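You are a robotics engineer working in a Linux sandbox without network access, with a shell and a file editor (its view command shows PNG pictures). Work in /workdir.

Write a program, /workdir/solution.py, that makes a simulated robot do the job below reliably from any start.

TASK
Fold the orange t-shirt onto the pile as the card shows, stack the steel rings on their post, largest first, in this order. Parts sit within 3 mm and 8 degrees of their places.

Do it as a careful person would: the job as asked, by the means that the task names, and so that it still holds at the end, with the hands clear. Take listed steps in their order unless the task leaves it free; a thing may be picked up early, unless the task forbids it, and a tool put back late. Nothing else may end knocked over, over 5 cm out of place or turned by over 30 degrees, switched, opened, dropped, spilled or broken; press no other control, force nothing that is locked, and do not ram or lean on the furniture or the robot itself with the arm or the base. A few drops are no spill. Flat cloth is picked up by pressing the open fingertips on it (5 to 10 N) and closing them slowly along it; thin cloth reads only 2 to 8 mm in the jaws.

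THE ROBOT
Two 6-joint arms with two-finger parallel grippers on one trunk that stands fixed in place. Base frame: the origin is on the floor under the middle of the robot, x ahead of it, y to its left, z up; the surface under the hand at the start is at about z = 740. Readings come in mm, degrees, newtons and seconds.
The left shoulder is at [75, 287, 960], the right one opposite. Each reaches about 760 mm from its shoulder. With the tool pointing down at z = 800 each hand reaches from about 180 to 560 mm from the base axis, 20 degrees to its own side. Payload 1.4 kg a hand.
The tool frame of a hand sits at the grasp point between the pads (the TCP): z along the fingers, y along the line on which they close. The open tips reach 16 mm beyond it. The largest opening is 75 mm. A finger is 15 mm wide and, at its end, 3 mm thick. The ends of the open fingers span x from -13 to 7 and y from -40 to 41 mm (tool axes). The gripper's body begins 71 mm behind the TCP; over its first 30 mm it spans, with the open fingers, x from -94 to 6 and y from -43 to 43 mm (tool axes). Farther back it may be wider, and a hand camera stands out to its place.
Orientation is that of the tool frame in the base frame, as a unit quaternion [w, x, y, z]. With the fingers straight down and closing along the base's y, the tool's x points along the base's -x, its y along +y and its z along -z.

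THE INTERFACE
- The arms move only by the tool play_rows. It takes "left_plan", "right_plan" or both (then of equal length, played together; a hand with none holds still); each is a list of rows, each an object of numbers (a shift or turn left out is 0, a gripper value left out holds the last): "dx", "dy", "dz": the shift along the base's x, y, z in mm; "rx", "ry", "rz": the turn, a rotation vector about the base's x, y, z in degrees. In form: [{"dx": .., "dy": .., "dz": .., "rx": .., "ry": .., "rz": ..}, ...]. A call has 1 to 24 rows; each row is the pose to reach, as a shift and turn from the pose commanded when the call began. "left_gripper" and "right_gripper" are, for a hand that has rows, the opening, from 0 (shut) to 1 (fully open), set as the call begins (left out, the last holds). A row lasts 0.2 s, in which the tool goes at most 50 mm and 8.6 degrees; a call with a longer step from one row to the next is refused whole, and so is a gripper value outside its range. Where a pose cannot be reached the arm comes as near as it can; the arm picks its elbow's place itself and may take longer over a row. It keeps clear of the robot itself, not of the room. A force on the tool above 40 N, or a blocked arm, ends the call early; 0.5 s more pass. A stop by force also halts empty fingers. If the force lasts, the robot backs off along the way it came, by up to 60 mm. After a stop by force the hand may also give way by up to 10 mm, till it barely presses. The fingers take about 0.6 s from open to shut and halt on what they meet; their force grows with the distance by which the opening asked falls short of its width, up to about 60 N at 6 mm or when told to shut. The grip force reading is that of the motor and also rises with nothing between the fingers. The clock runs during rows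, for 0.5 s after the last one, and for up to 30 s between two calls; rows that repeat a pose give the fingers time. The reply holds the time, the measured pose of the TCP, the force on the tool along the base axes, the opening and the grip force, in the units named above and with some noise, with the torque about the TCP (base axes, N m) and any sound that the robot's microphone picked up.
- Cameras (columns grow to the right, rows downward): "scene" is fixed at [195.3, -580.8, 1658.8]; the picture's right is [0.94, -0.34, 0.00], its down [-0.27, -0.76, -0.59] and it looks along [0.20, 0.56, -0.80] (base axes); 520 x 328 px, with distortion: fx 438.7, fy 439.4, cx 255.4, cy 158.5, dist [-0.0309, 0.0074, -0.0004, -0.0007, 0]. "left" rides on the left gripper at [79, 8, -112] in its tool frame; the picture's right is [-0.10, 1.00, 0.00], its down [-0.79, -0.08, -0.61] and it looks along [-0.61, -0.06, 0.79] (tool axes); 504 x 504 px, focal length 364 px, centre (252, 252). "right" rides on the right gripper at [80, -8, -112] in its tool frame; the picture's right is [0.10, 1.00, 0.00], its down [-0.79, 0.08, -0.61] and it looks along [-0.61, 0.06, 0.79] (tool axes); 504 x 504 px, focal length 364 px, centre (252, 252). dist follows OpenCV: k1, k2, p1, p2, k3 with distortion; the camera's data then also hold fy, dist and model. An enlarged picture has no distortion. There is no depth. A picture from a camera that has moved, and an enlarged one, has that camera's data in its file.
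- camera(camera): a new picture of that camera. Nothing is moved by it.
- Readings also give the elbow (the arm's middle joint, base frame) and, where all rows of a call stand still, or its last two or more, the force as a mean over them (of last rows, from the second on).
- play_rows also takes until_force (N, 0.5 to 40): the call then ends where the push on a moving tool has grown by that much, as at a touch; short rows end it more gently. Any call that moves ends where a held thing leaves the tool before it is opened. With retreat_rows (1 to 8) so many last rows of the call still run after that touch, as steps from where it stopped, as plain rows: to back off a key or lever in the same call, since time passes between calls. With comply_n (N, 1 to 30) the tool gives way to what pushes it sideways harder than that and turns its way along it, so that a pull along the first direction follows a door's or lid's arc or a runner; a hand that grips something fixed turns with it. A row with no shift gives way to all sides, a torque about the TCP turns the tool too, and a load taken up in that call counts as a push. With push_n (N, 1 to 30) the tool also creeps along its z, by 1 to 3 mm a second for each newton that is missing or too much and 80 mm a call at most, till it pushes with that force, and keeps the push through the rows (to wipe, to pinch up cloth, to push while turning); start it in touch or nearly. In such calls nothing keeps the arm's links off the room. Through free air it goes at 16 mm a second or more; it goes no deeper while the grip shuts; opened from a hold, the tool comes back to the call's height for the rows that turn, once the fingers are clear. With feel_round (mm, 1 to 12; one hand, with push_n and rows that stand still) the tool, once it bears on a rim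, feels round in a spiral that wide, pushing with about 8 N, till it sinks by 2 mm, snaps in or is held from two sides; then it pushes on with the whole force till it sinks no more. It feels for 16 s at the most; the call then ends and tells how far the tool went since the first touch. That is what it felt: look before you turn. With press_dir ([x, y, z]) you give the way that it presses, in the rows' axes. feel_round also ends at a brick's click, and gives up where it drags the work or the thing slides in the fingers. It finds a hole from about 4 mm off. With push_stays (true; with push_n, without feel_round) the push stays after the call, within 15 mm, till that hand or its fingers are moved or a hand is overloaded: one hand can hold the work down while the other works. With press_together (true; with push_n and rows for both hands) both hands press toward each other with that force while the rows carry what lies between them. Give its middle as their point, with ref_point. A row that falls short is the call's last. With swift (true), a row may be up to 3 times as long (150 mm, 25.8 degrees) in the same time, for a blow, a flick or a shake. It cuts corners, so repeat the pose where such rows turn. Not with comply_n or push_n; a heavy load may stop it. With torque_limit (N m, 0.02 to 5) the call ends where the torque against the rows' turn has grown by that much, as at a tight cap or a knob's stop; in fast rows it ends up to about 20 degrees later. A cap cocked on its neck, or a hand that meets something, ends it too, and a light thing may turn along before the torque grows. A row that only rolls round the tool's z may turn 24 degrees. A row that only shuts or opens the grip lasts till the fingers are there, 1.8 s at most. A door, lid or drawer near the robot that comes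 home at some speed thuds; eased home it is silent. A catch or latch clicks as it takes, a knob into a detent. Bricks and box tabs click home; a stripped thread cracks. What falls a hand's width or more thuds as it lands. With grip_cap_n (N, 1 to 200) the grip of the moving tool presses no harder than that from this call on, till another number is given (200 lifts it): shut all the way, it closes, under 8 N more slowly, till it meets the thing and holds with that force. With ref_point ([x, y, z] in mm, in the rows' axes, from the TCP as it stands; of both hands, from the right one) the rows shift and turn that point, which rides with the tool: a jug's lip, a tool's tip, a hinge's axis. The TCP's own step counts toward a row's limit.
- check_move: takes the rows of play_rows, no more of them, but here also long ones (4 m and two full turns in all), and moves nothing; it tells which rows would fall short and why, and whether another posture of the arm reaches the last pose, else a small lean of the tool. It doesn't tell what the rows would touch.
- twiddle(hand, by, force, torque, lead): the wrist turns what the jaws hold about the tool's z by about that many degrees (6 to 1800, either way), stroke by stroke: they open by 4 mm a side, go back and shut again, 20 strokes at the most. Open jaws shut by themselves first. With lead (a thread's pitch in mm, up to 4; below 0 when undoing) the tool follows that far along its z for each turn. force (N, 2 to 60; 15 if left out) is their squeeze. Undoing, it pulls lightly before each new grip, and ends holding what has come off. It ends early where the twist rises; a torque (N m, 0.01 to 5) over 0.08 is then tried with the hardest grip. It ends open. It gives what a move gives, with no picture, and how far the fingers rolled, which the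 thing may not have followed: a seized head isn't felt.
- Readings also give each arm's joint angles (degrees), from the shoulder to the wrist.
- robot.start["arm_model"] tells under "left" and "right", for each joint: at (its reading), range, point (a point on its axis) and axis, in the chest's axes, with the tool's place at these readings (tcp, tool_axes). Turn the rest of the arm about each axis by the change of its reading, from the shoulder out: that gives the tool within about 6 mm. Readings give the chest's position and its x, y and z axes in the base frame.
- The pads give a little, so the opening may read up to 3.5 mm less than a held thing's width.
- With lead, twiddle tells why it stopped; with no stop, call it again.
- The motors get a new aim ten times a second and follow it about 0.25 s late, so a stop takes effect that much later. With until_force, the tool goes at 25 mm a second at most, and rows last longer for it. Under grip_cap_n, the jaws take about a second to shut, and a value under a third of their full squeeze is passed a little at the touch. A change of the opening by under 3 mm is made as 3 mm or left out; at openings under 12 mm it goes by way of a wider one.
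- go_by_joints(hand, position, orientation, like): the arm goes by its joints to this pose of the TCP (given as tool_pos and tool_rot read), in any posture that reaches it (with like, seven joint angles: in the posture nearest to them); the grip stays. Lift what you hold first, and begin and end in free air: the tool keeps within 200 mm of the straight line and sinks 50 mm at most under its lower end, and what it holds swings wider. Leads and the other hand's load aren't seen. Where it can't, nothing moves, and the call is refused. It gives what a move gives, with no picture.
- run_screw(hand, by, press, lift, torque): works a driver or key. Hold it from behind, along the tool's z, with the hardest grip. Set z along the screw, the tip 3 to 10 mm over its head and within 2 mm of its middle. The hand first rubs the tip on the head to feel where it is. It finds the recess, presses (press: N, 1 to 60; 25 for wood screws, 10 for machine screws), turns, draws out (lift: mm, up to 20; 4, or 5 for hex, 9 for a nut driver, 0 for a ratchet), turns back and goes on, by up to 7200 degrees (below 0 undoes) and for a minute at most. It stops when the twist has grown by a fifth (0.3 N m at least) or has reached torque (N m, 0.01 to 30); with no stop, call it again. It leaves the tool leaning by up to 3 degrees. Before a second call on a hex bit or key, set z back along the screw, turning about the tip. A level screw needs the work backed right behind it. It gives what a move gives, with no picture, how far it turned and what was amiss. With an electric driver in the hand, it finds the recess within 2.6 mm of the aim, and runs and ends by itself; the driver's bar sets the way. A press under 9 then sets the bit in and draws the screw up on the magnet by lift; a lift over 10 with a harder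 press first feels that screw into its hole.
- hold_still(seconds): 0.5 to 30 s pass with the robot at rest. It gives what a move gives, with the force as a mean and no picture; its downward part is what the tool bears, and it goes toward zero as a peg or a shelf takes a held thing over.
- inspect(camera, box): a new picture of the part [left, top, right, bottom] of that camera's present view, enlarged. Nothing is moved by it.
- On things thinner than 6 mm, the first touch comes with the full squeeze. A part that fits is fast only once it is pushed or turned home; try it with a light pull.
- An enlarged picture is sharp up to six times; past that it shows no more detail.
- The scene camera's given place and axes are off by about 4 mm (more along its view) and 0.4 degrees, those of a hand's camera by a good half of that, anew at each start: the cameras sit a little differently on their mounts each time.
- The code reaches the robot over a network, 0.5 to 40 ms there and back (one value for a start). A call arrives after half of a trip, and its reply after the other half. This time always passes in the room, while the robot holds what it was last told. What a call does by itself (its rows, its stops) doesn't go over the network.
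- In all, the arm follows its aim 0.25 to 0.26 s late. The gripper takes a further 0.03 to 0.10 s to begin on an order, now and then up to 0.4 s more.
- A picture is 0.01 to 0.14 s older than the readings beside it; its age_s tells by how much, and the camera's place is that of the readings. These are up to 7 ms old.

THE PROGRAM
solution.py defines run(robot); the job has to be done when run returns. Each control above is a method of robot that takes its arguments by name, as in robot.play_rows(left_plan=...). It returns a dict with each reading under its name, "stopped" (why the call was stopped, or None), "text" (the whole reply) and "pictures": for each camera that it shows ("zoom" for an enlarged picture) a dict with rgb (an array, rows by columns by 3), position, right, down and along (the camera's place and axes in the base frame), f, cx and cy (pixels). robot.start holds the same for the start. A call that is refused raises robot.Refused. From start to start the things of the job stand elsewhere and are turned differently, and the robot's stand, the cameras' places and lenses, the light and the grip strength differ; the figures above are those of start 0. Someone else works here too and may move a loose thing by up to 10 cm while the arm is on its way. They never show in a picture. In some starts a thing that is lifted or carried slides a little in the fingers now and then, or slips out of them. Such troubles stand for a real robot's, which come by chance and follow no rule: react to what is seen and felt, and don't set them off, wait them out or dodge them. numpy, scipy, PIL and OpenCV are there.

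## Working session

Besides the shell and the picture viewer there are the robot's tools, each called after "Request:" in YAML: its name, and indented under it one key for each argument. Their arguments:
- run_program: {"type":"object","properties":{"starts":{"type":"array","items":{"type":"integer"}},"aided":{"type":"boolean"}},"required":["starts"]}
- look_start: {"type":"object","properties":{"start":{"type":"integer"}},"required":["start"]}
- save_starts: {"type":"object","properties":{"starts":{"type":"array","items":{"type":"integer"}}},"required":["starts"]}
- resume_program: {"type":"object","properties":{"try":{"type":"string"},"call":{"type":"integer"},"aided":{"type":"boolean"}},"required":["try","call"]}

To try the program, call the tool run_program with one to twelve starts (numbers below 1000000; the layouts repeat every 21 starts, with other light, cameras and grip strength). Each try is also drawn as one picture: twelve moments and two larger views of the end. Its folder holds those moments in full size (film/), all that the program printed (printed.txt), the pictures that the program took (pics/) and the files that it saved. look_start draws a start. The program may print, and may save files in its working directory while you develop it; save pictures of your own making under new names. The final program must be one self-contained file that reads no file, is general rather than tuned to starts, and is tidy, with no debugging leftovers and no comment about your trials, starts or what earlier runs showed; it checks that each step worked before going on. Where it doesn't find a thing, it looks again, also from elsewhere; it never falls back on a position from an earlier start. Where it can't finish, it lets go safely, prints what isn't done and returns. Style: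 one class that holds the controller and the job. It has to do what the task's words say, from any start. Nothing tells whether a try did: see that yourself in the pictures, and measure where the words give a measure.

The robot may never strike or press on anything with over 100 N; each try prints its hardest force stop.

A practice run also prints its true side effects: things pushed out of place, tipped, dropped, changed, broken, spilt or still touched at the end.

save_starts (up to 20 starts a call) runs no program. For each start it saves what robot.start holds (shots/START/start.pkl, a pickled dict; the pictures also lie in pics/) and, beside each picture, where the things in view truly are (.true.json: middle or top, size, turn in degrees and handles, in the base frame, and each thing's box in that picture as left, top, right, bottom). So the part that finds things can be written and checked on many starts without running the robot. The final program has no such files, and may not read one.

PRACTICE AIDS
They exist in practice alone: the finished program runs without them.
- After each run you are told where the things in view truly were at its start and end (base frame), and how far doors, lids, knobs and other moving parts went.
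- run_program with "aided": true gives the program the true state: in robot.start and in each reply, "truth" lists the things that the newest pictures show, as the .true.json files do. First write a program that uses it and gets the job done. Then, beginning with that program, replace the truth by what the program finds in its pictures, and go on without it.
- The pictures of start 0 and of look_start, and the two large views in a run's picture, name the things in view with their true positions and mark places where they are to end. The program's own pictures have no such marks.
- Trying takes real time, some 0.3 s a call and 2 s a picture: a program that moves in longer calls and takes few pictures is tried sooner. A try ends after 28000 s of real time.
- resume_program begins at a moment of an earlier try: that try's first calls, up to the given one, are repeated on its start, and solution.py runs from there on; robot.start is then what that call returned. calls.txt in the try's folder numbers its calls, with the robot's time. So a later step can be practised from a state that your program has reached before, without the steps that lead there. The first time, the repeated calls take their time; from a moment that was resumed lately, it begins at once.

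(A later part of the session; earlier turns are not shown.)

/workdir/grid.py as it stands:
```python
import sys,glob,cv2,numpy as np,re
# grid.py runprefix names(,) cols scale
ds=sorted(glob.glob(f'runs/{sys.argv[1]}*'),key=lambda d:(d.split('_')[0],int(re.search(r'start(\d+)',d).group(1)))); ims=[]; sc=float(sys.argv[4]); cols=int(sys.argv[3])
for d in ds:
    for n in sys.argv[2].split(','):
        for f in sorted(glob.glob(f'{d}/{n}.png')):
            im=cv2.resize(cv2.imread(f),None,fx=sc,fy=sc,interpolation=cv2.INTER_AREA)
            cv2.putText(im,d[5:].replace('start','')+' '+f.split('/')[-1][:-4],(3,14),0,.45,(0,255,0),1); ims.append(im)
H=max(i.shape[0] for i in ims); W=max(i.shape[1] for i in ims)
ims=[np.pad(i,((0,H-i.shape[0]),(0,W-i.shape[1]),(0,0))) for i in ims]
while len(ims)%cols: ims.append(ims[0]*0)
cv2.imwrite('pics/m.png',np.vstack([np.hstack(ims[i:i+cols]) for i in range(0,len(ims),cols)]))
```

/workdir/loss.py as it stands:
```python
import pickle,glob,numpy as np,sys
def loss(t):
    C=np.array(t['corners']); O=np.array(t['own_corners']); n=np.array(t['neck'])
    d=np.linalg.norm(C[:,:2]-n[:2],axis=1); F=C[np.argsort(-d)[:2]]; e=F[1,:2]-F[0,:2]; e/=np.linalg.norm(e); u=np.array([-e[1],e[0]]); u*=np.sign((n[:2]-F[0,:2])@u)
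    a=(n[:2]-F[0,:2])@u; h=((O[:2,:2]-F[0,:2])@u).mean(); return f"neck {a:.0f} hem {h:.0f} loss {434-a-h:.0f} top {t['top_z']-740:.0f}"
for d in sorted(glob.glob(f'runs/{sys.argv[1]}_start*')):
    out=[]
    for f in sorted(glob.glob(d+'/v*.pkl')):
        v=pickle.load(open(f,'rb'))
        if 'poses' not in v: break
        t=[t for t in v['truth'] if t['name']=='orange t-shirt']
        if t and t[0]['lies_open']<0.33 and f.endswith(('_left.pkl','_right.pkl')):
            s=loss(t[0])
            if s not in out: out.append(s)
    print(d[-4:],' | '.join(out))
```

```bash
cd /workdir; cat src/35_fold.py; cat dev/c4.py; cat dev/c.py
```

```text
    # ---------------------------------------------------------- folding

    def overview(self, y):
        """A picture of the table's left side from high up, with the left hand's camera."""
        self.travel({'left': (vec(375, y, 1045), turn([0, -10, 0]) @ attitude(90, 0, -27))}, 0, hold=1, point=TCP)
        self.settle(['left'], 4, 1)
        return self.corrected(self.look('left'), *self.skew)

    def scene(self):
        rows, columns = self.robot.start['pictures']['scene']['rgb'].shape[:2]
        return self.look('scene', (0, 0, columns, rows))

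    def find_shirt(self):
        """Finds the spread shirt, and from its known shape how the left camera truly sits."""
        self.travel({hand: (vec(200, 520 * SIDE[hand], 1000), attitude(50 * SIDE[hand])) for hand in HANDS}, 0)
        scene = self.scene()
        rough, score = self.locate(scene, SHIRT, TABLE + 3)
        for y in (rough[1] / 2 + 125 if score > 0.3 else 250, 200, 300):
            self.skew = np.zeros((2, 3))
            view = self.overview(y)
            pose, score = self.locate(view, SHIRT, TABLE + 3)
            if score < 0.4:
                continue
            views = [view, scene] if apart(pose, rough) < 60 else [view]
            self.shirt, self.skew = self.fit_outline(views, SHIRT, TABLE + 3, [pose, rough])
            left, right = self.cuff(1), self.cuff(-1)
            if left is not None and right is not None and abs(apart(left, right) - 2 * CUFF[1]) < 30:
                pose = self.ahead(vec(*(left + right)[:2] / 2, heading(left - right) - 90), -CUFF[0])
                self.shirt, self.skew = self.fit_outline([view], SHIRT, TABLE + 3, [self.shirt], known=pose)
                return right
            self.rise('left')
        raise RuntimeError('the spread shirt was not found')

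    def over(self, place):
        """A picture of the pile from high up, with the right hand's camera."""
        self.park('left')
        self.travel({'right': (flat(place) + (-10, -85, 1010), turn([0, -10, 0]) @ attitude(-90, 0, -33))},
                    0, hold=1, point=TCP)
        return self.look('right')

    def find_pile(self):
        """Finds the pile by its print, and notes the place from which it is seen well."""
        for y in (-175, -265, -85, -175):
            self.perch = self.print_in(self.over(vec(290, y)), PILE_TOP)
            seen = None if self.perch is None else self.print_in(self.over(self.perch), PILE_TOP)
            if seen is not None:
                self.pile = self.ahead(seen, PRINT_BACK)
                return self.park('right')
        raise RuntimeError('the pile was not found')

    def over_cuff(self, side, share=0.0):
        """The left hand's attitude across a cuff, as it has turned with a share of the fold."""
        return attitude(self.shirt[2] + side * SLANT * (1 - 2 * share))

    def cuff(self, side):
        """Takes the left hand over a cuff, and gives the middle of its edge as seen from there."""
        (origin, axes), rot, spot = self.frame(self.shirt), self.over_cuff(side), CUFF * (1, side)
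        place = origin + axes[:, :2] @ spot + side * -17 * rot[:, 1]
        if apart(self.aim('left')[0], place) > 40:
            self.rise('left', TABLE + 85)
            self.travel({'left': (place + 85 * UP, rot)}, 30, give=LEVEL)
        self.move({'left': (place + 26 * UP, rot)}, 30, pace=20, hold=1, give=LEVEL)
        self.settle(['left'], 4, 1)
        return self.fit_part(self.look('left'), SHIRT, self.shirt, spot)

    def follow_shirt(self):
        view = self.overview(self.shirt[1] / 2 + 125)
        self.shirt = self.fit_outline([view], SHIRT, TABLE + 3, [self.shirt], 30)[0]
        return view

    def measure(self, pose, size, height, aside):
        """Pose and size of the folded shirt that lies about here, and its rim."""
        view = self.overview(pose[1] + aside)
        points = self.ground(view, self.rim(view), TABLE + height)
        points = points[(points[:, 1] > self.pile[1] + 135) & (points[:, 0] < 715) & (points[:, 0] > 140)]
        if len(points) < 200:
            raise RuntimeError('the shirt was lost from sight')
        return *self.fit_box(points, pose[2], size), points

    def pinch(self, hands, width, slide, force, steps):
        """Shuts the jaws, which bear on the cloth, in steps while the hands slide on by so much."""
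        starts = {hand: self.aim(hand) for hand in hands}
        for share in np.linspace(0, 1, steps + 1)[1:]:
            self.follow({hand: [(self.at_level(hand, place + slide * share) + (slide[2] / steps - 1) * UP, rot)]
                         for hand, (place, rot) in starts.items()}, width * (1 - share), int(share),
                        give=LEVEL, force=force * (SLIDING * unit(flat(slide)) - UP))
        if max(self.opening(hand) for hand in hands) > 14:
            self.grip(hands, 0, 2)
        self.taken_at.update({hand: self.pose(hand) for hand in hands})
        return [hand for hand in hands if self.opening(hand) > 1.4]

    def fold_side(self, side, cuff):
        """Pinches a cuff and lays it on the shirt's middle, so that the whole side folds in with it."""
        hand, width, (origin, axes) = 'left', 30, self.frame(self.shirt)
        along, out, level = axes[:, 0], side * axes[:, 1], 29 + 3 * side
        beyond = side * self.over_cuff(side)[:, 1]
        self.touch_down({hand: (cuff - beyond * (2 + width / 2) + 2 * UP, self.over_cuff(side))}, 5, LEVEL)
        if not self.pinch([hand], width, -beyond * width / 2, 5, 2):
            self.let_go([hand], FREE, width)
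            return False
        start = cuff - beyond * (2 + width)
        ahead, aside = CUFF - (2 + width) * vec(beyond @ along, beyond @ out)
        end, path = origin + (ahead + 8) * along + (STRIP[1] + 15 - aside) * out, []
        for share in np.linspace(0, 1, 16)[1:]:
            rise, way = np.sin(np.pi * share), (1 - np.cos(np.pi * share)) / 2
            path.append((start + (end - start) * way - 20 * rise ** 2 * along
                         + (2 + (level - 2) * way + 47 * rise) * UP, self.over_cuff(side, share)))
        self.follow({hand: path}, give=LEVEL)
        held = self.opening(hand) > 0.8
        self.let_go([hand], -50 * side * self.over_cuff(side, 1)[:, 1] + 6 * UP, 26)
        return held

    def let_go(self, hands, sweep, width):
        """Opens the jaws, smooths down what they held with a sweep of the fingertips, and lifts them."""
        self.grip(hands, width)
        ways = [sweep * share for share in np.linspace(0, 1, int(np.linalg.norm(sweep) / 14) + 2)[1:]]
        ways += [sweep + height * UP for height in (6, 22, 45, 75)]
        self.follow({hand: [(self.aim(hand)[0] + way, self.aim(hand)[1]) for way in ways] for hand in hands},
                    give=(1.2, 1.2, 2))

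    def shove(self, hand, yaw, start, end, spin=0.0, force=8):
        """Slides and spins the cloth under a hand's open fingertips."""
        self.travel({hand: (start + 90 * UP, attitude(yaw))}, OPEN, give=LEVEL)
        self.move({hand: (start + 45 * UP, attitude(yaw))}, pace=25, give=LEVEL)
        self.touch_down({hand: (start + 5 * UP, attitude(yaw))}, force, LEVEL)
        count = int(max(abs(spin) / 8, apart(start, end) / 14)) + 1
        path = [(self.at_level(hand, start + (end - start) * share) - UP, attitude(yaw + spin * share))
                for share in np.linspace(0, 1, count + 1)[1:]]
        drag = SLIDING * flat(end - start) / max(apart(start, end), abs(spin) * 0.65, 1)
        self.follow({hand: path}, hold=1, give=LEVEL, force=force * (drag - UP))
        self.move({hand: (flat(self.pose(hand)[0]) + (start[2] + 90) * UP, None)}, pace=30, give=LEVEL)

    def slide(self, start, end, spin=0.0, force=8):
        """Shoves the shirt on the table with the left hand."""
        yaw = (self.bearing('left', start) + self.bearing('left', end) - spin) / 2
        self.shove('left', yaw if abs(spin) > 45 else max(yaw - 70, -90 - spin / 2), start, end, spin, force)

    def pair(self, pose, ahead, height, spread, tilt=0.0, pitch=29.0):
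        """Poses for both hands side by side, their jaws closing along a frame's x."""
        origin, axes = self.frame(pose)
        return {hand: (origin + axes @ place, axes @ turn([0, lean, 0]) @ attitude(-90 * SIDE[hand], 0, back))
                for hand, *place, lean, back in zip(HANDS, *np.broadcast_arrays(ahead, spread, height, tilt, pitch))}

    def carry(self, pairs, **options):
        """Takes both hands through their poses; after a stop they go on beyond the nearest one."""
        for _ in range(3):
            if self.follow({hand: [pair[hand] for pair in pairs] for hand in HANDS}, give=LEVEL, **options):
                break
            nearest = np.argmin([np.linalg.norm(pair['left'][0] - self.pose('left')[0]) for pair in pairs])
            pairs = pairs[min(nearest + 2, len(pairs) - 1):]

    def check_hold(self):
        if min(self.opening(hand) for hand in HANDS) < 0.8:
            raise RuntimeError('the shirt has slipped out of the fingers')

    def corner(self, hand, edge, half, inset, level, facing=1):
        """Where this hand should hold the end of a cloth that lies about at a frame: along and across it."""
        view, (origin, axes), flip = self.look(hand), self.frame(edge), vec(facing, SIDE[hand])
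        along, across = np.arange(-55, 125), np.arange(half + 55, half - 80, -1)
        points = np.dstack(np.meshgrid(along * flip[0], across * flip[1], level + 4, indexing='ij'))
        pixels = self.project(view, origin + points @ axes.T)
        cloth = (self.sample(self.cloth(view), pixels) > 0.5) & self.in_sight(dict(view, on_hand=False), pixels)
        if not 0.1 < cloth.mean() < 0.9:
            return vec(0, half - inset) * flip
        cloth[-1], cloth[:, -1] = True, True
        ends, sides = along[cloth.argmax(0)], across[cloth.argmax(1)]
        end = np.clip(np.percentile(ends[:-1], 20), -55, 55)
        side = max(np.median(sides[abs(along - end - 48) < 18]) - inset, across[-12])
        return vec(min(np.median(ends[abs(across - side) < 10]), end + 25), side) * flip

    def take_edge(self, edge, half, inset, width, tilt, inside, force, slide, hands=HANDS):
        """Takes an end of the cloth near its corners; the outer finger of each hand, tilted down, gathers it.

        Gives for each hand where it holds the cloth, along and across, and at what level it has met the table."""
        spots, held = {hand: vec(0, SIDE[hand] * (half - inset), 4) for hand in HANDS}, {}
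        cos, sin = np.cos(np.radians(tilt)), np.sin(np.radians(tilt))

        def poses(height):
            ends, sides, levels = np.transpose(list(spots.values()))
            both = self.pair(edge, ends + inside + width / 2 * cos, levels + height + width / 2 * sin, sides, -tilt)
            return {hand: both[hand] for hand in hands}

        for hand, target in poses(91).items():
            self.travel({hand: target}, width, give=LEVEL)
        for _ in range(3):
            self.move(poses(34), width, pace=20, hold=1, give=LEVEL)
            self.settle(hands, 4, 1)
            for hand in hands:
                spots[hand][:2] = self.corner(hand, edge, half, inset, spots[hand][2])
            for last in (False, True):
                done, astray = self.touch_down(poses(0), force, LEVEL), 0
                for hand in hands if done else ():
                    tip = self.pose(hand)[0]
                    spots[hand][2] = np.clip(tip[2] - TABLE - width / 2 * sin - 2, -6, 16)
                    if not last:
                        spots[hand][1] = self.corner(hand, edge, half, inset, spots[hand][2])[1]
                        astray = max(astray, abs(spots[hand][1] - self.local(edge, tip)[1]))
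                if last or done and astray < 8:
                    break
                self.move(poses(36), pace=12, hold=1, give=LEVEL)
            way = self.frame(edge)[1] @ vec(cos, 0, -0.6 * sin) * slide * width
            for hand in self.pinch(hands, width, way, force, int(width / 16)):
                held[hand] = vec(*self.local(edge, self.pose(hand)[0]), spots[hand][2])
            hands, width = [hand for hand in hands if hand not in held], min(width + 6, OPEN)
            if not hands:
                return held
            self.grip(hands, width)
            self.move_by(hands, 30 * UP, pace=15, hold=1, give=LEVEL)
        raise RuntimeError('the shirt could not be pinched')

    def fold_hem(self, hem, half):
        """Lifts the hem, which draws the collar within reach, and lays it on the shoulders."""
        held, lift, start = self.take_edge(hem, half, 25, 38, 3, -2, 4, 0.28), 280, 46
        ends, sides, levels = np.transpose([held[hand] for hand in HANDS])
        spread = sides + (2, -2)
        self.carry([self.pair(hem, ends + (start - ends) * share, levels + 3 + lift * share, spread, -25 * share)
                    for share in np.linspace(0, 1, 11)[1:]])
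        shoulders, lean = LENGTH - 196, -10
        end = shoulders - self.o['short'] + vec(7, -7)
        self.lay_hem(hem, start, lift, end, levels, spread, lean)
        self.check_hold()
        ends, sides = np.transpose([self.corner(hand, self.ahead(hem, shoulders), half, 25, level, -1)
                                    for hand, level in zip(HANDS, levels)])
        spread = sides.mean() + vec(0.5, -0.5) * np.clip(np.ptp(sides), np.ptp(spread) - 2, np.ptp(spread) + 6)
        ends = end + ends.mean() + np.clip(ends - ends.mean(), -4, 4)
        self.carry([self.pair(hem, ends - back, levels + height, spread, lean)
                    for back, height in ((20, 54), (10, 44), (3, 35), (0, 27))])
        self.let_go(HANDS, 44 * self.frame(hem)[1][:, 0] + 16 * UP, 26)

    def lay_hem(self, hem, start, lift, end, levels, spread, lean):
        leaf, run, power = self.o['hem']
        spine = end - run
        path = [self.pair(hem, start + (spine - start) * share, levels + lift + (leaf - lift) * share, spread, -25)
                for share in (0.25, 0.5, 0.75, 1)]
        path += [self.pair(hem, spine + run * np.sin(angle), levels + 22 + (leaf - 22) * np.cos(angle) ** power,
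                           spread, -25 + (lean + 25) * angle / 1.3) for angle in np.linspace(0, 0.9, 8)[1:]]
        self.carry(path + [self.pair(hem, end - 30, levels + 62, spread, lean)], hold=1)

    def pitches(self):
        """How far the hands lean apart over the pile: the farther right it lies, the more the left one does."""
        return vec(*(np.interp(self.pile[1], (-230, -130), span) for span in ((42, 30), (19, 29))))

    def over_pile(self, ahead, height, spread, tilt=0.0):
        """Poses for both hands at a height over the pile."""
        return self.pair(self.pile, ahead, PILE_TOP - TABLE + height, spread, tilt, self.pitches())

    def near_pile(self, yaw):
        """The pile's pose as the right hand's camera shows it from straight above, with the fingertips close by."""
        rot = attitude(self.pile[2] + yaw, 0, -24)
< truncated lines 251-274 >
...te, inside):
        """Lifts the shoulders with the hem pinched to them. A hand that has only one of them bites again."""
        held, hands, inside = {}, HANDS, vec(inside, inside)
        for tried in range(3):
            held.update(self.take_edge(collar, half, 32, bite, 12 + 3 * tried, inside, 6, 0.5, hands))
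            ends, sides, levels = np.transpose([held[hand] for hand in HANDS])
            self.carry([self.pair(collar, ends + 7 * k, levels + 6 + 22 * k, sides + (2, -2), -10) for k in (1, 2, 3)],
                       hold=1)
            hem_alone = np.array([self.left_behind(hand, collar) for hand in HANDS])
            thin = np.array([self.opening(hand) < (5.4, 5, 1)[tried] for hand in HANDS])
            hands = [hand for hand, again in zip(HANDS, hem_alone | thin) if again]
            if not hands:
                return ends + 21, sides + (2, -2)
            inside += np.where(hem_alone, -inside / 2, 16 * thin)
            self.carry([self.pair(collar, ends + 8 * hem_alone + 4 * k, levels + 14 + 18 * k, sides, -10)
                        for k in (2, 1, 0)])
            self.let_go(hands, FREE, 30)
        raise RuntimeError('the folded shirt could not be picked up')

    def turn_over(self, collar, length, half):
        """Hangs the packet from its shoulders and draws it over the pile's near edge, which brings its front up."""
        bite, gap = self.o['bite'], 2 * length - 405
        inside = np.clip(gap + 33 - bite, 12, 34)
        ends, spread = self.take_collar(collar, half, bite, inside)
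        hang, start, near, end, low = 248 + gap / 2 - bite - inside, 112, -132, self.o['end'], 26
        self.carry([self.pair(collar, ends + (start - ends) * share, 76 + (hang - 14) * share, spread, -10 - 10 * share)
                    for share in np.linspace(0, 1, 11)[1:]])
        spread = spread - spread.mean() + np.interp(self.pile[1], (-210, -175), (0, -6))
        here, there = self.ahead(collar, start), self.ahead(self.pile, near)
        self.carry([self.pair(here + (there - here) * share, 0, hang + 62, spread, -20 + 14 * share,
                              29 + (self.pitches() - 29) * share)
                    for share in (1 - np.cos(np.linspace(0, np.pi, 19)[1:])) / 2], hold=3)
        self.check_hold()
        top = hang - 24
        path = [self.over_pile(near, top + 44 * rest, spread, 3 - 9 * rest) for rest in (0.7, 0.4, 0.15, 0)]
        path += [self.over_pile(end + (near - end) * rest ** self.o['pu'], low + (top - low) * rest ** self.o['ph'], spread, 28 - 25 * rest)
                 for rest in np.linspace(1, 0, 19)[1:]]
        self.carry(path)
        self.grip(HANDS, 36)
        self.carry([self.over_pile(end + self.o['sweep'] * share, low - 8 * min(2 * share, 1), spread, 28 - 14 * min(1.6 * share, 1))
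                    for share in np.linspace(0, 1, 9)[1:]])
        self.let_go(HANDS, FREE, 36)

    def over_packet(self, ahead, height, aside=0):
        """The right hand's pose at a height over the pile, with its open fingers side by side and trailing."""
        origin, axes = self.frame(self.pile)
        return origin + axes @ (ahead, aside, PILE_TOP - TABLE + height), attitude(self.pile[2], 0, -15)

    def pat(self, ahead, aside=0):
        """Presses the packet flat at one place. Gives how high the fingertips were over the pile."""
        self.travel({'right': self.over_packet(ahead, 60, aside)}, OPEN, give=LEVEL)
        self.touch_down({'right': self.over_packet(ahead, 20, aside)}, 5, LEVEL)
        level = self.pose('right')[0][2] - PILE_TOP
        self.move({'right': self.over_packet(ahead, 60, aside)}, pace=30, give=LEVEL)
        return level

    def stroke(self, level):
        """Strokes the collar down and out."""
        heights = (0, 25, 55, 105, 120), (38, 27, 13, 8, 13)
        path = [self.over_packet(ahead, level + np.interp(ahead, *heights)) for ahead in range(0, 121, 12)]
        self.follow({'right': path + [self.over_packet(120, 60)]}, give=LEVEL)

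    def smooth(self):
        self.park('left')
        self.stroke(np.clip(self.pat(-30), 0, 14))
        for place in ((55, 0), (-92, 0), (-65, 36), (-65, -36)):
            self.pat(*place)

    def lies_on_pile(self):
        """Whether a print shows on top, about where the pile's own was and the same way round."""
        for aside in (0, 50):
            seen = self.print_in(self.over(self.pile + (-PRINT_BACK, aside, 0)), PILE_TOP + 20)
            if seen is not None and apart(seen, self.pile) < 70 and abs(seen[2] - self.pile[2]) < 30:
                return True
        return False

    def fold_sides(self):
        cuff = self.find_shirt()
        for side in (-1, 1):
            for _ in range(4):
                if cuff is not None and self.fold_side(side, cuff):
                    break
                cuff = self.cuff(side)
            else:
                raise RuntimeError('a sleeve could not be folded in')
            if side < 0:
                self.follow_shirt()
            cuff = None

    def fold_up(self):
        """Slides the strip to where both hands reach its hem, and folds it. Gives the packet's pose."""
        strip, size, _ = self.measure(self.ahead(self.shirt, LENGTH / 2), STRIP, 5, 5)
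        if size[1] > STRIP[1] + 90:
            raise RuntimeError('the sides have not stayed folded in')
        hem = self.ahead(strip, -size[0] / 2)
        way = vec(235 - hem[0], max(-75, min(140 - hem[1], 0)), 0)
        press = self.frame(self.ahead(hem, 228))[0]
        self.slide(press, press + way)
        strip, size, _ = self.measure(strip + way, STRIP, 5, 5)
        self.fold_hem(self.ahead(strip, -size[0] / 2), size[1] / 2)
        self.park('right')
        packet, size, _ = self.measure(strip, PILE, 10, 35)
        if size[0] > PILE[0] + 90:
            raise RuntimeError('the hem has not stayed folded up')
        return packet

    def swing_round(self, packet):
        """Spins the packet on the table till its collar faces the robot. Gives that end, its length and half width."""
        place, spin = vec(405, 200, TABLE), -194 - packet[2]
        for _ in range(3):
            self.slide(self.frame(packet)[0], place, spin, 10)
            packet, size, rim = self.measure(flat(place), PILE, 10, 35)
            spin = -1.15 * packet[2]
            if abs(packet[2]) < 12 and abs(packet[0] - 395) < 35:
                break
        ends = np.percentile(self.local(packet, rim)[:, 0], (2, 95)) + (6, 0)
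        return self.ahead(packet, ends[0]), ends[1] - ends[0], size[1] / 2

    def fold_shirt(self):
        self.find_pile()
        self.fold_sides()
        packet = self.swing_round(self.fold_up())
        self.sight_pile()
        self.turn_over(*packet)
        self.smooth()
        if not self.lies_on_pile():
            raise RuntimeError('the shirt does not lie print up on the pile')

import traceback
HEMS=dict(A=(154,154,1.5),B=(185,170,1.2),C=(205,120,1.2),D=(178,140,1.0))
def loss(t):
    C=np.array(t['corners']); O=np.array(t['own_corners']); n=np.array(t['neck'])
    d=np.linalg.norm(C[:,:2]-n[:2],axis=1); F=C[np.argsort(-d)[:2]]; e=unit(F[1,:2]-F[0,:2]); u=np.array([-e[1],e[0]]); u*=np.sign((n[:2]-F[0,:2])@u)
    a=(n[:2]-F[0,:2])@u; h=((O[:2,:2]-F[0,:2])@u).mean(); return f"neck {a:.0f} hem {h:.0f} loss {434-a-h:.0f} wide {apart(F[0],F[1]):.0f}"
class G(C):
    def lay_hem(s,hem,start,lift,end,levels,spread,lean):
        for i in range(4):
            name='ABCD'[(s.kk+i)%4]; s.o['hem']=HEMS[name]
            Job.lay_hem(s,hem,start,lift,end,levels,spread,lean)
            if i<3: Job.carry(s,[s.pair(hem,end-b,levels+h,spread,lean) for b,h in ((20,54),(10,44),(3,35),(0,27))])
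            save(f'f{name}.png',s.zoom((0,0,260,164))['rgb']); s.cam('left'); t=s.T()
            print('HEM',i,name,loss(t),'shoulders',s.tl(hem)[0][4][0]+16,'fold',np.sort(s.local(hem,np.array(t['corners']))[:,0])[:2])
            if i<3: Job.carry(s,[s.pair(hem,end+(start-end)*np.sin(a),levels+27+(lift-27)*f,spread,lean-15*f) for f in np.linspace(0,1,11)[1:] for a in [f*np.pi/2]],hold=1)
    def lies_on_pile(s):
        C.lies_on_pile(s); raise RuntimeError('stop')
def run(robot):
    quiet(); b=G(robot); k=b.kk=startno()//21%12
    b.o=dict(short=92,bite=75,end=18,sweep=98,**[dict(pu=1.4,ph=1.15),dict(pu=1.8,ph=1.0),dict(pu=2.2,ph=0.92)][k%3]); print(b.o)
    try:
        b.fold_shirt()
    except RuntimeError as e: print(e)
    except Exception: print(traceback.format_exc())
    print('END',b.state['clock'],time.time()-b.t0)
class C(Dev):
    k=0; tag=''
    def T(s):
        t=s.truth('orange t-shirt'); s.lastT=t or getattr(s,'lastT',None); return s.lastT
    def tl(s,pose=None):
        t=s.T(); P=np.array(t['own_corners']+[t['neck']],float)
        if pose is not None: P[:,:2]=s.local(pose,P)
        return (P-[0,0,740]).astype(int).tolist(),'top',t['top_z']-740
    def keep(s,name,view):
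        s.k+=1; pickle.dump(dict(view,rgb=view['rgb'].astype(np.uint8),truth=s.state.get('truth'),poses={h:s.pose(h) for h in HANDS},shirt=s.shirt,pile=s.pile),open(f'v{s.k:03d}_{name}.pkl','wb'))
    def look(s,c,box=None):
        v=Job.look(s,c,box); s.keep(s.tag+c,v); return v
    def snapshot(s,name,hands=HANDS):
        ims=[s.cam(h)['rgb'][:330] for h in hands]; save(name+'.png',np.vstack(ims)[::-1,::-1])
    def top(s,view,name,z,xs=(150,710),ys=(0,450),base=740,marks=()):
        im=s.from_above(view,view['rgb'],z,xs,ys)[0].clip(0,255).astype(np.uint8).copy()
        for pose,outline in marks:
            o,ax=s.frame(pose); P=o[:2]+outline@ax[:2,:2].T-[xs[0],ys[0]]; cv2.polylines(im,[np.int32(P[:,::-1])],True,(0,0,255),1)
        im=im[::-1,::-1].copy(); cv2.putText(im,f"top {s.T()['top_z']-base:.0f}",(5,len(im)-8),0,.9,(0,0,255),2); save(name+'.png',im)
    no=0
    def overview(s,y):
        v=Job.overview(s,y); s.top(v,f'o{s.no}',748); print(f'o{s.no}',*s.tl()); s.no+=1; return v
    def follow_shirt(s):
        v=Job.follow_shirt(s); P=s.local(s.shirt,s.ground(v,s.rim(v),745)); P=P[(P[:,1]<0)&(P[:,1]>-200)]
        print('  shirt',s.shirt,'fold',[int(-P[abs(P[:,0]-u)<8,1].min(initial=0)) for u in (20,140,260,340,400)]); return v
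    def measure(s,*a):
        p,z,r=Job.measure(s,*a); P=s.local(p,r); P=P[abs(P[:,1])<190]
        us=np.linspace(-z[0]/2+20,z[0]/2-35,5)
        print('  box',p,z,'ends',np.percentile(P[:,0],(1,99)),'L',[int(P[abs(P[:,0]-u)<8,1].max(initial=0)) for u in us],'R',[int(-P[abs(P[:,0]-u)<8,1].min(initial=0)) for u in us]); return p,z,r
    def fit_part(s,v,outline,pose,spot):
        r=Job.fit_part(s,v,outline,pose,spot); print('  cuff',r if r is None else s.local(pose,r)-spot); return r
    def true_pose(s):
        t=s.T(); c=np.array(t['own_corners']); o=(c[0]+c[1])/2; return A(*o[:2],heading(t['neck']-o))
    def fit_outline(s,*a,**k):
        r=Job.fit_outline(s,*a,**k); print('  outline',r[0],r[1].ravel()); return r
    def take_edge(s,*a):
        r=Job.take_edge(s,*a); s.snapshot(s.tag+'0'); print('  held',r,*s.tl(a[0])); return r
    def left_behind(s,*a):
        r=Job.left_behind(s,*a); print('  behind',a[0],r); return r
    def near_pile(s,yaw):
        r=Job.near_pile(s,yaw); print('  near',yaw,r if r is None else (s.local(s.tp,r),round(r[2]-s.tp[2],1))); return r
    def sight_pile(s):
        Job.sight_pile(s); print('pile2',s.pile,'true',s.tp,'err',s.local(s.tp,s.pile),round(s.pile[2]-s.tp[2],1))
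    def brief(s,tag,hands):
        print(f'  [{s.n}] {tag} t={s.state["clock"]} rt={time.time()-s.t0:.0f}',*[f"| {s.pose(h)[0]} e{s.miss(h)} z{s.pose(h)[1][:2,2].round(1)} Fz{s.state[h+'_force'][2]} o{s.opening(h)}" for h in hands])
    def touch_down(s,t,*a,**k):
        r=Job.touch_down(s,t,*a,**k); s.brief(f'down {list(s.drag.values())}',t); return r
    def pinch(s,t,*a):
        if s.tag in('h','t'): s.snapshot(s.tag+'p')
        r=Job.pinch(s,t,*a); s.brief('shut',t)
        return r
    def corner(s,*a):
        r=Job.corner(s,*a); print('  corner',r,end=''); return r
    def shove(s,*a):
        Job.shove(s,*a); print('  shoved',a); s.brief('up',[a[0]])
    def fold_hem(s,hem,*a):
        s.check('hem'); s.tag='h'; s.ref=hem; r=Job.fold_hem(s,hem,*a); s.tag=''; return r
    def turn_over(s,*a):
        s.check('turn'); s.tag='t'; s.ref=s.tp; s.ref0=a[0]; print('  turn',a); r=Job.turn_over(s,*a); s.tag=''; return r
    def carry(s,*a,**k):
        r=Job.carry(s,*a,**k); s.brief('carried',HANDS)
        if len(a[0])==3 and k.get('hold') and s.tag=='t': s.nl=getattr(s,'nl','')+'l'; s.snapshot('t'+s.nl); print('  lifted',*s.tl(s.ref0))
        if k.get('hold')==3: s.snapshot('t1'); print('  hang',*s.tl(s.ref))
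        return r
    def let_go(s,hands,*a):
        s.brief('laid',hands)
        if len(hands)==2 and s.tag:
            s.snapshot(s.tag+'2'); print('  laid',*s.tl(s.ref))
        Job.let_go(s,hands,*a)
        if len(hands)==2 and s.tag: s.snapshot(s.tag+'3'); print('  freed',*s.tl(s.ref))
    def fold_side(s,side,cuff):
        r=Job.fold_side(s,side,cuff); s.cam('left'); print('  turned',side,r,*s.tl(s.shirt)); return r
    def rect(s,tag):
        s.cam('right'); t=s.T(); print(' ',tag,'top',t['top_z']-782,s.local(s.tp,np.array(t['corners'])).astype(int).tolist(),'neck',s.tl(s.tp)[0][4])
    def smooth(s):
        s.tag='pat'; Job.smooth(s); s.tag=''
    def lies_on_pile(s):
        r=Job.lies_on_pile(s); print('ONPILE',r); s.side_view(); s.__class__=R2; return r
    def pat(s,*a):
        r=Job.pat(s,*a); s.rect(f'pat {a} {r:.0f}'); return r
    def stroke(s,*a):
        s.snapshot('s0',['right']); Job.stroke(s,*a); s.rect('stroked'); s.snapshot('s1',['right'])
    rn=0
    def over(s,place):
        v=Job.over(s,place)
        if s.tag!='p':
            x,y=s.pile[:2].astype(int); s.top(v,f'res{s.rn}',800,(x-170,x+170),(y-170,y+170),782); s.rn+=1
            t=s.T(); print('RESULT rect',s.local(s.tp,np.array(t['corners'])).astype(int).tolist(),'own',*s.tl(s.tp),'pile',s.tp)
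        return v
    rec=[]
    def drive(s,goals,width=None,hold=0,force=FREE):
        q0={h:s.joints(h) for h in goals}; l0=dict(s.load); r=Job.drive(s,goals,width,hold,force)
        for h in goals: s.rec.append(dict(n=s.n,h=h,q0=q0[h],way=np.array(goals[h]),hold=hold,force=s.load[h],before=l0[h],sent=s.sent[h],q=s.joints(h),ok=r,F=s.state[h+'_force'],sag=s.sag(h,goals[h][-1],s.load[h])))
        return r
    def print_in(s,*a):
        r=Job.print_in(s,*a); print('  print',r); return r
    def find_pile(s):
        s.tag='p'; Job.find_pile(s); s.tag=''; print('pile',s.pile,'true',s.tp,'err',s.local(s.tp,s.pile),round(s.pile[2]-s.tp[2],1))
    def call(s,name,**a):
        r=Dev.call(s,name,**a)
        for t in r.get('truth',[]):
            if t['name'].startswith('folded') and t['centre'][2]>765: s.tp=A(*t['centre'][:2],t['yaw']+90)
        return r
    def side_view(s):
        x,y=s.pile[:2]; s.park('right'); s.travel({'left':(A(x+10,y+200,825),attitude(-90,0,35))},OPEN,hold=1); save('side.png',s.cam('left')['rgb'][60:400][::-1,::-1])
```

```bash
cd /workdir; python3 grid.py 041 res0 4 1.1; python3 st.py 041 pu | paste - - | cut -c1-260; grep -h RESULT runs/041*/log.txt | cut -c1-220
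```

```text
3294 cuffs R  70 L  56 top26 | hem R  -2 L -12 | len 217 w 192 | pinched hem 69 83 neck 64 | hang z 222 249 n 233 cuffs 196 199 | fold -95 -87 far 104 105 v -112 -102 60 83 hem 102 102 neck 76,-10 top 35	     {'pu': 1.4}
3300 cuffs R  40 L  51 top29 | hem R -45 L -52 | len 242 w 173 | pinched hem 91 99 neck 68 | hang z 239 271 n 215 cuffs 228 246 | fold -83 -83 far 101 111 v -90 -78 73 86 hem 103 87 neck 109,-4 top 34	     {'pu': 1.8}
3331 cuffs R  60 L  44 top27 | hem R -30 L -47 | len 229 w 183 | pinched hem 81 80 neck 68 | hang z 290 275 n 242 cuffs 213 210 | fold -107 -87 far 87 100 v -102 -80 75 81 hem 93 78 neck 86,-6 top 36	     {'pu': 2.2}
3346 cuffs R  22 L  40 top40 | hem R -27 L -22 | len 217 w 170 | pinched hem 87 81 neck 68 | hang z 256 247 n 219 cuffs 203 225 | fold -102 -97 far 82 89 v -72 -54 87 93 hem 76 74 neck 66,14 top 42	     {'pu': 1.4}
3362 cuffs R   0 L  40 top47 | hem R -37 L -46 | len 239 w 183 | pinched hem 105 102 neck 76 | hang z 244 267 n 223 cuffs 224 217 | fold -98 -74 far 64 99 v -116 -86 66 112 hem 71 92 neck 100,6 top 33	     {'pu': 1.8}
3385 cuffs R  52 L  55 top27 | hem R -60 L -72 | len 244 w 169 | pinched hem 95 103 neck 75 | hang z 264 248 n 215 cuffs 227 196 | fold -92 -83 far 100 111 v -81 -63 89 94 hem 84 68 neck 107,17 top 32	     {'pu': 2.2}
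3407 cuffs R  44 L  51 top30 | hem R -31 L -21 | len 226 w 191 | pinched hem 75 80 neck 63 | hang z 262 274 n 239 cuffs 193 214 | fold -103 -85 far 58 107 v -121 -75 55 97 hem 61 91 neck 47,-12 top 39	     {'pu': 1.4}
3431 cuffs R  76 L  38 top33 | hem R   6 L -42 | len 217 w 180 | pinched hem 79 79 neck 73 | hang z 217 263 n 222 cuffs 177 208 | fold -105 -84 far 85 96 v -111 -92 65 88 hem 99 97 neck 71,13 top 35	     {'pu': 1.8}
3455 cuffs R  30 L  52 top34 | hem R -35 L -54 | len 232 w 181 | pinched hem 87 90 neck 72 | hang z 262 266 n 232 cuffs 203 223 | fold -105 -75 far 90 102 v -107 -62 71 90 hem 78 72 neck 91,6 top 34	     {'pu': 2.2}
3481 cuffs R  57 L  53 top33 | hem R -42 L -53 | len 242 w 183 | pinched hem 109 100 neck 79 | hang z 260 267 n 220 cuffs 217 219 | fold -104 -94 far 76 78 v -91 -72 99 105 hem 75 77 neck 92,15 top 34	     {'pu': 1.4}
3505 cuffs R  58 L  56 top25 | hem R -41 L -46 | len 235 w 182 | pinched hem 101 97 neck 80 | hang z 257 271 n 228 cuffs 202 221 | fold -102 -101 far 61 80 v -90 -82 56 95 hem 70 73 neck 75,15 top 39	     {'pu': 1.8}
3508 cuffs R  62 L  58 top33 | hem R  -4 L -30 | len 221 w 183 | pinched hem 96 94 neck 94 | hang z 225 238 n 229 cuffs 187 221 | fold -107 -64 far 100 108 v -111 -76 57 79 hem 109 113 neck 81,28 top 36	     {'pu': 2.2}
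RESULT rect [[-95, -102], [104, -112], [105, 83], [-87, 60]] own [[102, 46, 63], [102, -74, 58], [3, 43, 51], [-6, -83, 55], [76, -10, 47]] top 77.0 pile [ 295. -117.   -6.]
RESULT rect [[-83, 86], [-83, -78], [101, -90], [111, 73]] own [[103, 23, 46], [87, -37, 53], [41, 60, 57], [48, -34, 57], [109, -4, 43]] top 76.0 pile [ 300. -141.    0.]
RESULT rect [[-107, 81], [-87, -102], [87, -80], [100, 75]] own [[93, 35, 58], [78, -68, 49], [-5, 49, 52], [1, -60, 68], [86, -6, 58]] top 78.0 pile [ 295. -171.    1.]
RESULT rect [[-102, 87], [-97, -72], [89, -54], [82, 93]] own [[76, 52, 47], [74, -20, 49], [0, 71, 55], [20, 9, 58], [66, 14, 58]] top 84.0 pile [ 287. -106.    2.]
RESULT rect [[-98, 66], [-74, -116], [99, -86], [64, 112]] own [[71, 77, 55], [92, -41, 50], [25, 41, 48], [18, -3, 50], [100, 6, 45]] top 75.0 pile [ 288. -162.    4.]
RESULT rect [[-92, 89], [-83, -81], [111, -63], [100, 94]] own [[84, 17, 59], [68, -41, 49], [45, 80, 50], [8, -52, 57], [107, 17, 47]] top 74.0 pile [ 341. -236.    3.]
RESULT rect [[-103, 55], [-85, -121], [107, -75], [58, 97]] own [[61, 57, 52], [91, -42, 51], [-19, 42, 52], [0, -60, 57], [47, -12, 48]] top 81.0 pile [285. -98.   2.]
RESULT rect [[-105, 65], [-84, -111], [85, -92], [96, 88]] own [[99, 52, 56], [97, -68, 52], [-22, 58, 54], [2, -68, 65], [71, 13, 63]] top 77.0 pile [ 296. -151.    0.]
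RESULT rect [[-105, 71], [-75, -107], [102, -62], [90, 90]] own [[78, 46, 51], [72, -46, 47], [-3, 55, 51], [21, -25, 63], [91, 6, 45]] top 76.0 pile [ 292. -240.    2.]
RESULT rect [[-94, 99], [-104, -72], [78, -91], [76, 105]] own [[75, 62, 51], [77, -54, 48], [21, 76, 51], [7, -36, 61], [92, 15, 45]] top 76.0 pile [ 296. -203.    1.]
RESULT rect [[-102, 56], [-101, -82], [80, -90], [61, 95]] own [[70, 53, 57], [73, -58, 47], [-8, 47, 55], [11, -59, 55], [75, 15, 56]] top 81.0 pile [ 305. -255.    6.]
RESULT rect [[-107, 57], [-64, -111], [108, -76], [100, 79]] own [[109, 34, 59], [113, -48, 64], [-13, 62, 56], [24, -50, 63], [81, 28, 63]] top 78.0 pile [292. -92.  -1.]
```

View /workdir/pics/m.png

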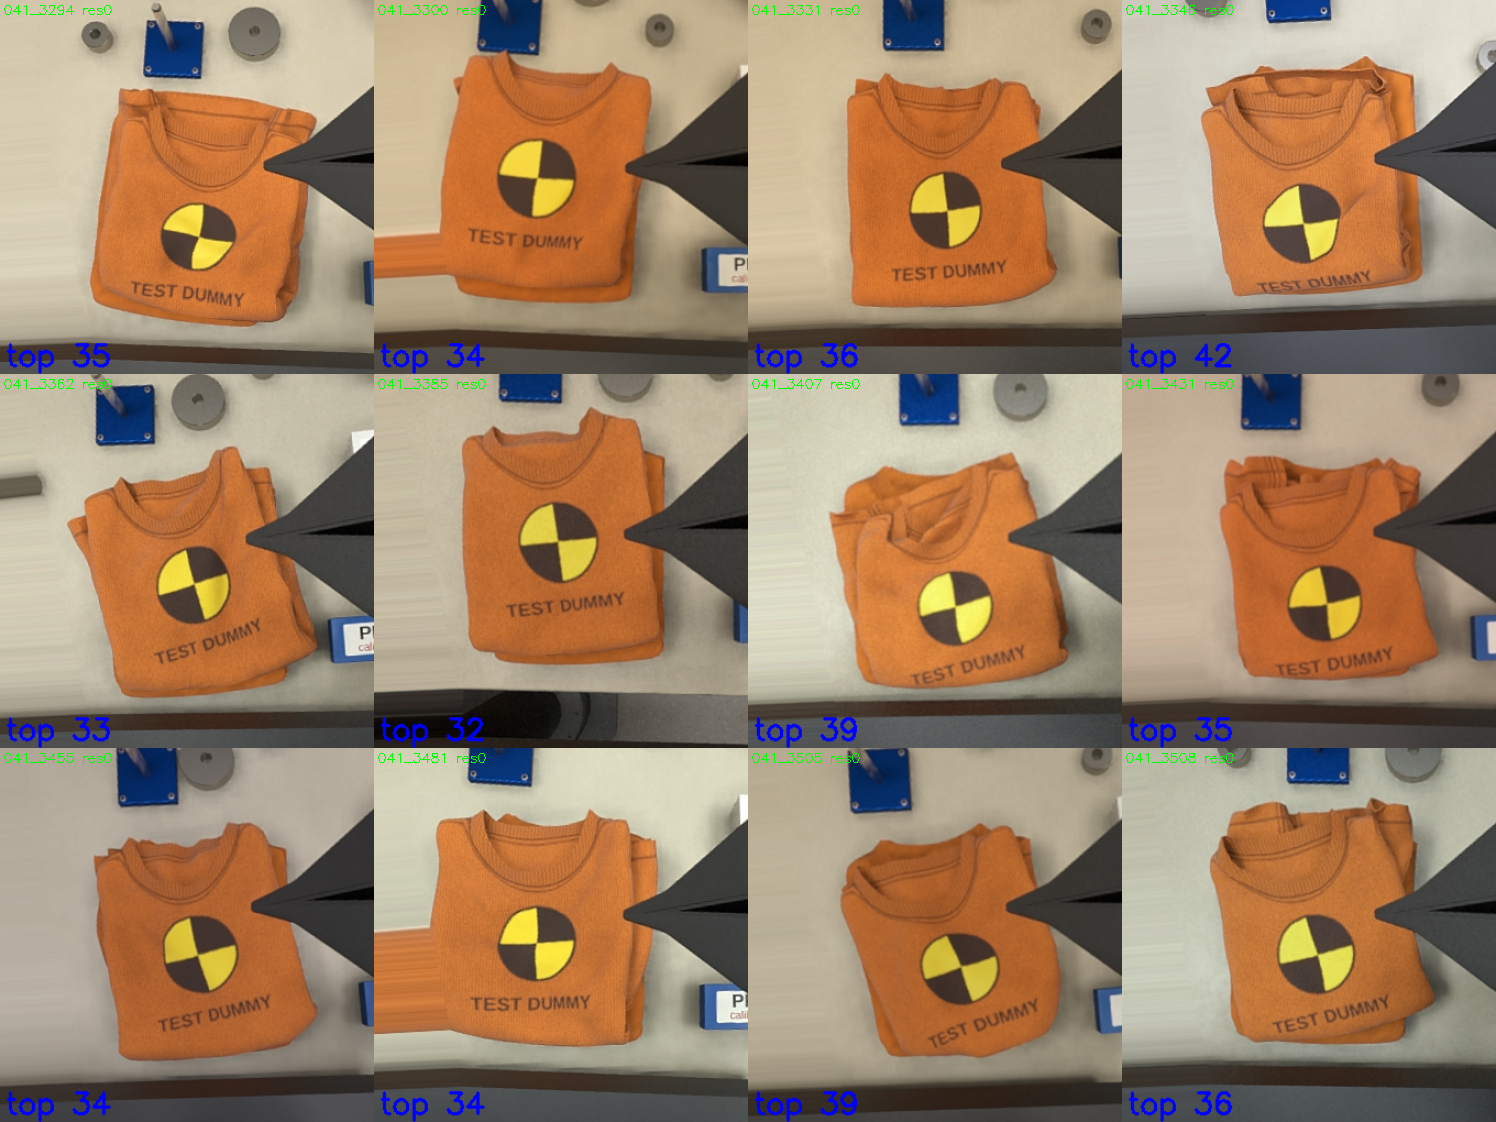

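```bash
cd /workdir; python3 grid.py 037 res0 4 1.1; python3 st.py 037 short end bite | paste - - | cut -c1-280; python3 loss.py 037; diff src_037/35_fold.py src/35_fold.py; sed -n 245,278p src/35_fold.py
```

```text
3027 cuffs R  61 L  29 top34 | hem R -33 L -36 | len 233 w 182 | pinched hem 97 80 neck 67 | hang z 250 272 n 243 cuffs 218 214 | fold -93 -77 far 106 114 v -97 -93 78 81 hem 104 85 neck 114,-15 top 32	     {'short': 76}
3064 cuffs R  65 L  60 top24 | hem R -52 L -42 | len 235 w 177 | pinched hem 99 96 neck 81 | hang z 262 276 n 223 cuffs 201 222 | fold -92 -76 far 86 108 v -106 -71 64 88 hem 89 93 neck 98,4 top 35	     {'short': 88}
3070 cuffs R  71 L  56 top26 | hem R -55 L -58 | len 240 w 173 | pinched hem 110 101 neck 69 | hang z 248 256 n 215 cuffs 214 208 | fold -96 -92 far 101 106 v -78 -74 86 88 hem 81 73 neck 108,8 top 33	     {'short': 98}
3092 cuffs R  65 L  42 top34 | hem R -30 L -42 | len 229 w 179 | pinched hem 82 81 neck 66 | hang z 281 274 n 236 cuffs 225 211 | fold -91 -89 far 90 97 v -95 -90 77 79 hem 94 88 neck 95,-6 top 38	     {'short': 76}
3116 cuffs R  59 L  54 top33 | hem R -60 L -68 | len 242 w 168 | pinched hem 114 97 neck 82 | hang z 263 258 n 203 cuffs 227 225 | fold -68 -52 far 121 122 v -77 -69 69 76 hem 104 88 neck 121,7 top 41	     {'short': 88}
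3129 cuffs R  73 L  52 top33 | hem R -65 L -64 | len 246 w 175 | pinched hem 115 98 neck 71 | hang z 263 269 n 233 cuffs 224 223 | fold -91 -80 far 62 120 v -103 -76 73 100 hem 99 76 neck 102,-2 top 34	     {'short': 98}
3157 cuffs R  71 L  37 top34 | hem R -41 L -44 | len 228 w 171 | pinched hem 94 83 neck 78 | hang z 265 268 n 235 cuffs 212 211 | fold -96 -80 far 92 99 v -90 -65 83 96 hem 94 92 neck 101,11 top 35	     {'short': 76}
3182 cuffs R  45 L  24 top39 | hem R -61 L -56 | len 235 w 178 | pinched hem 100 90 neck 71 | hang z 262 260 n 230 cuffs 236 221 | fold -91 -84 far 92 93 v -93 -79 80 84 hem 88 69 neck 91,6 top 36	     {'short': 88}
3205 cuffs R  37 L  51 top28 | hem R -46 L -60 | len 239 w 176 | pinched hem 107 101 neck 66 | hang z 260 261 n 250 cuffs 209 231 | fold -83 -63 far 84 110 v -103 -79 65 84 hem 90 74 neck 79,-6 top 38	     {'short': 98}
3229 cuffs R -10 L  56 top39 | hem R -36 L -40 | len 238 w 188 | pinched hem 116 94 neck 70 | hang z 234 265 n 214 cuffs 212 190 | fold -95 -84 far 90 90 v -94 -77 88 102 hem 90 78 neck 103,11 top 37	     {'short': 76}
3252 cuffs R  69 L  60 top34 | hem R -49 L -49 | len 241 w 177 | pinched hem 107 106 neck 81 | hang z 262 267 n 219 cuffs 215 215 | fold -79 -70 far 90 91 v -97 -88 77 92 hem 89 81 neck 107,4 top 37	     {'short': 88}
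3256 cuffs R  78 L  60 top25 | hem R -91 L -67 | len 250 w 168 | pinched hem 115 94 neck 69 | hang z 254 260 n 226 cuffs 231 220 | fold -98 -90 far 105 110 v -69 -52 78 85 hem 66 74 neck 88,14 top 39	     {'short': 98}
3027 neck 215 hem 180 loss 39 top 49 | neck 215 hem 190 loss 29 top 51 | neck 199 hem 179 loss 56 top 74
3064 neck 215 hem 169 loss 50 top 43 | neck 215 hem 172 loss 47 top 39 | neck 184 hem 178 loss 72 top 77
3070 neck 225 hem 168 loss 41 top 46 | neck 227 hem 170 loss 37 top 38 | neck 203 hem 172 loss 59 top 75
3092 neck 211 hem 175 loss 48 top 49 | neck 210 hem 176 loss 48 top 44 | neck 186 hem 182 loss 66 top 80
3116 neck 219 hem 154 loss 61 top 49 | neck 221 hem 154 loss 59 top 46 | neck 182 hem 155 loss 97 top 83
3129 neck 211 hem 145 loss 78 top 48 | neck 211 hem 148 loss 75 top 47 | neck 189 hem 176 loss 70 top 76
3157 neck 198 hem 155 loss 81 top 51 | neck 204 hem 162 loss 68 top 47 | neck 190 hem 183 loss 61 top 77
3182 neck 215 hem 156 loss 63 top 53 | neck 214 hem 157 loss 63 top 42 | neck 179 hem 167 loss 87 top 78
3205 neck 221 hem 167 loss 46 top 46 | neck 201 hem 149 loss 84 top 45 | neck 154 hem 156 loss 124 top 80
3229 neck 223 hem 184 loss 27 top 41 | neck 224 hem 185 loss 25 top 41 | neck 192 hem 175 loss 67 top 79
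3252 neck 210 hem 160 loss 64 top 52 | neck 213 hem 164 loss 57 top 49 | neck 182 hem 160 loss 91 top 79
3256 neck 231 hem 151 loss 52 top 47 | neck 233 hem 155 loss 46 top 45 | neck 183 hem 165 loss 86 top 81
219,226c219,221
<         shoulders, leaf = LENGTH - 196, 154
<         end, lean = shoulders - self.o['short'] + vec(7, -7), -10
<         spine = end - leaf
<         path = [self.pair(hem, start + (spine - start) * share, levels + lift + (leaf - lift) * share, spread, -25)
<                 for share in (0.25, 0.5, 0.75, 1)]
<         path += [self.pair(hem, spine + leaf * np.sin(angle), levels + 22 + (leaf - 22) * np.cos(angle) ** 1.5,
<                            spread, -25 + (lean + 25) * angle / 1.3) for angle in np.linspace(0, 0.9, 8)[1:]]
<         self.carry(path + [self.pair(hem, end - 30, levels + 62, spread, lean)], hold=1)
---
>         shoulders, lean = LENGTH - 196, -10
>         end = shoulders - self.o['short'] + vec(7, -7)
>         self.lay_hem(hem, start, lift, end, levels, spread, lean)
235a231,239
>     def lay_hem(self, hem, start, lift, end, levels, spread, lean):
>         leaf, run, power = self.o['hem']
>         spine = end - run
>         path = [self.pair(hem, start + (spine - start) * share, levels + lift + (leaf - lift) * share, spread, -25)
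>                 for share in (0.25, 0.5, 0.75, 1)]
>         path += [self.pair(hem, spine + run * np.sin(angle), levels + 22 + (leaf - 22) * np.cos(angle) ** power,
>                            spread, -25 + (lean + 25) * angle / 1.3) for angle in np.linspace(0, 0.9, 8)[1:]]
>         self.carry(path + [self.pair(hem, end - 30, levels + 62, spread, lean)], hold=1)
> 
305c309
<         path += [self.over_pile(end + (near - end) * rest ** 1.4, low + (top - low) * rest ** 1.15, spread, 28 - 25 * rest)
---
>         path += [self.over_pile(end + (near - end) * rest ** self.o['pu'], low + (top - low) * rest ** self.o['ph'], spread, 28 - 25 * rest)
313c317
<     def over_packet(self, ahead, height):
---
>     def over_packet(self, ahead, height, aside=0):
316c320
<         return origin + axes @ (ahead, 0, PILE_TOP - TABLE + height), attitude(self.pile[2], 0, -15)
---
>         return origin + axes @ (ahead, aside, PILE_TOP - TABLE + height), attitude(self.pile[2], 0, -15)
318c322
<     def pat(self, ahead):
---
>     def pat(self, ahead, aside=0):
320,321c324,325
<         self.travel({'right': self.over_packet(ahead, 65)}, OPEN, give=LEVEL)
<         self.touch_down({'right': self.over_packet(ahead, 20)}, 5, LEVEL)
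---
>         self.travel({'right': self.over_packet(ahead, 60, aside)}, OPEN, give=LEVEL)
>         self.touch_down({'right': self.over_packet(ahead, 20, aside)}, 5, LEVEL)
323c327
<         self.move({'right': self.over_packet(ahead, 65)}, pace=30, give=LEVEL)
---
>         self.move({'right': self.over_packet(ahead, 60, aside)}, pace=30, give=LEVEL)
328,330c332,334
<         heights = (-15, 15, 60, 115, 130), (32, 20, 11, 7, 13)
<         path = [self.over_packet(ahead, level + np.interp(ahead, *heights)) for ahead in range(-15, 131, 12)]
<         self.follow({'right': path + [self.over_packet(130, 65)]}, give=LEVEL)
---
>         heights = (0, 25, 55, 105, 120), (38, 27, 13, 8, 13)
>         path = [self.over_packet(ahead, level + np.interp(ahead, *heights)) for ahead in range(0, 121, 12)]
>         self.follow({'right': path + [self.over_packet(120, 60)]}, give=LEVEL)
334,336c338,340
<         self.stroke(np.clip(self.pat(-25), 0, 14))
<         self.pat(65)
<         self.pat(-88)
---
>         self.stroke(np.clip(self.pat(-30), 0, 14))
>         for place in ((55, 0), (-92, 0), (-65, 36), (-65, -36)):
>             self.pat(*place)
        """Poses for both hands at a height over the pile."""
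        return self.pair(self.pile, ahead, PILE_TOP - TABLE + height, spread, tilt, self.pitches())

    def near_pile(self, yaw):
        """The pile's pose as the right hand's camera shows it from straight above, with the fingertips close by."""
        rot = attitude(self.pile[2] + yaw, 0, -24)
        place = flat(self.ahead(self.pile, -PRINT_BACK)) + PILE_TOP * UP - 22 * unit(flat(rot[:, 0]))
        self.travel({'right': (place + 80 * UP, rot)}, OPEN)
        self.move({'right': (place + 24 * UP, rot)}, pace=20, hold=1)
        seen = self.print_in(dict(self.look('right'), on_hand=False), PILE_TOP)
        self.rise('right', PILE_TOP + 90)
        return None if seen is None else self.ahead(seen, PRINT_BACK)

    def sight_pile(self):
        """Finds the pile from close by, from two sides."""
        for _ in range(2):
            seen = [self.near_pile(yaw) for yaw in (0, 90)]
            if all(pose is not None for pose in seen):
                self.pile = vec(*np.mean(seen, 0)[:2], np.mean(seen + [self.pile], 0)[2])
                return
            self.find_pile()

    def left_behind(self, hand, edge):
        """Whether cloth still lies on the table where this hand has lifted an end of it."""
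        view, (origin, axes) = self.look(hand), self.frame(edge)
        under = np.dstack(np.meshgrid(np.arange(-26, -3, 2), SIDE[hand] * np.arange(-16, 18, 2), 5))
        points = origin + (under + (*self.local(edge, self.pose(hand)[0]), 0)) @ axes.T
        return self.sample(self.cloth(view), self.project(view, points)).mean() > 0.25

    def take_collar(self, collar, half, bite, inside):
        """Lifts the shoulders with the hem pinched to them. A hand that has only one of them bites again."""
        held, hands, inside = {}, HANDS, vec(inside, inside)
        for tried in range(3):
            held.update(self.take_edge(collar, half, 32, bite, 12 + 3 * tried, inside, 6, 0.5, hands))
```

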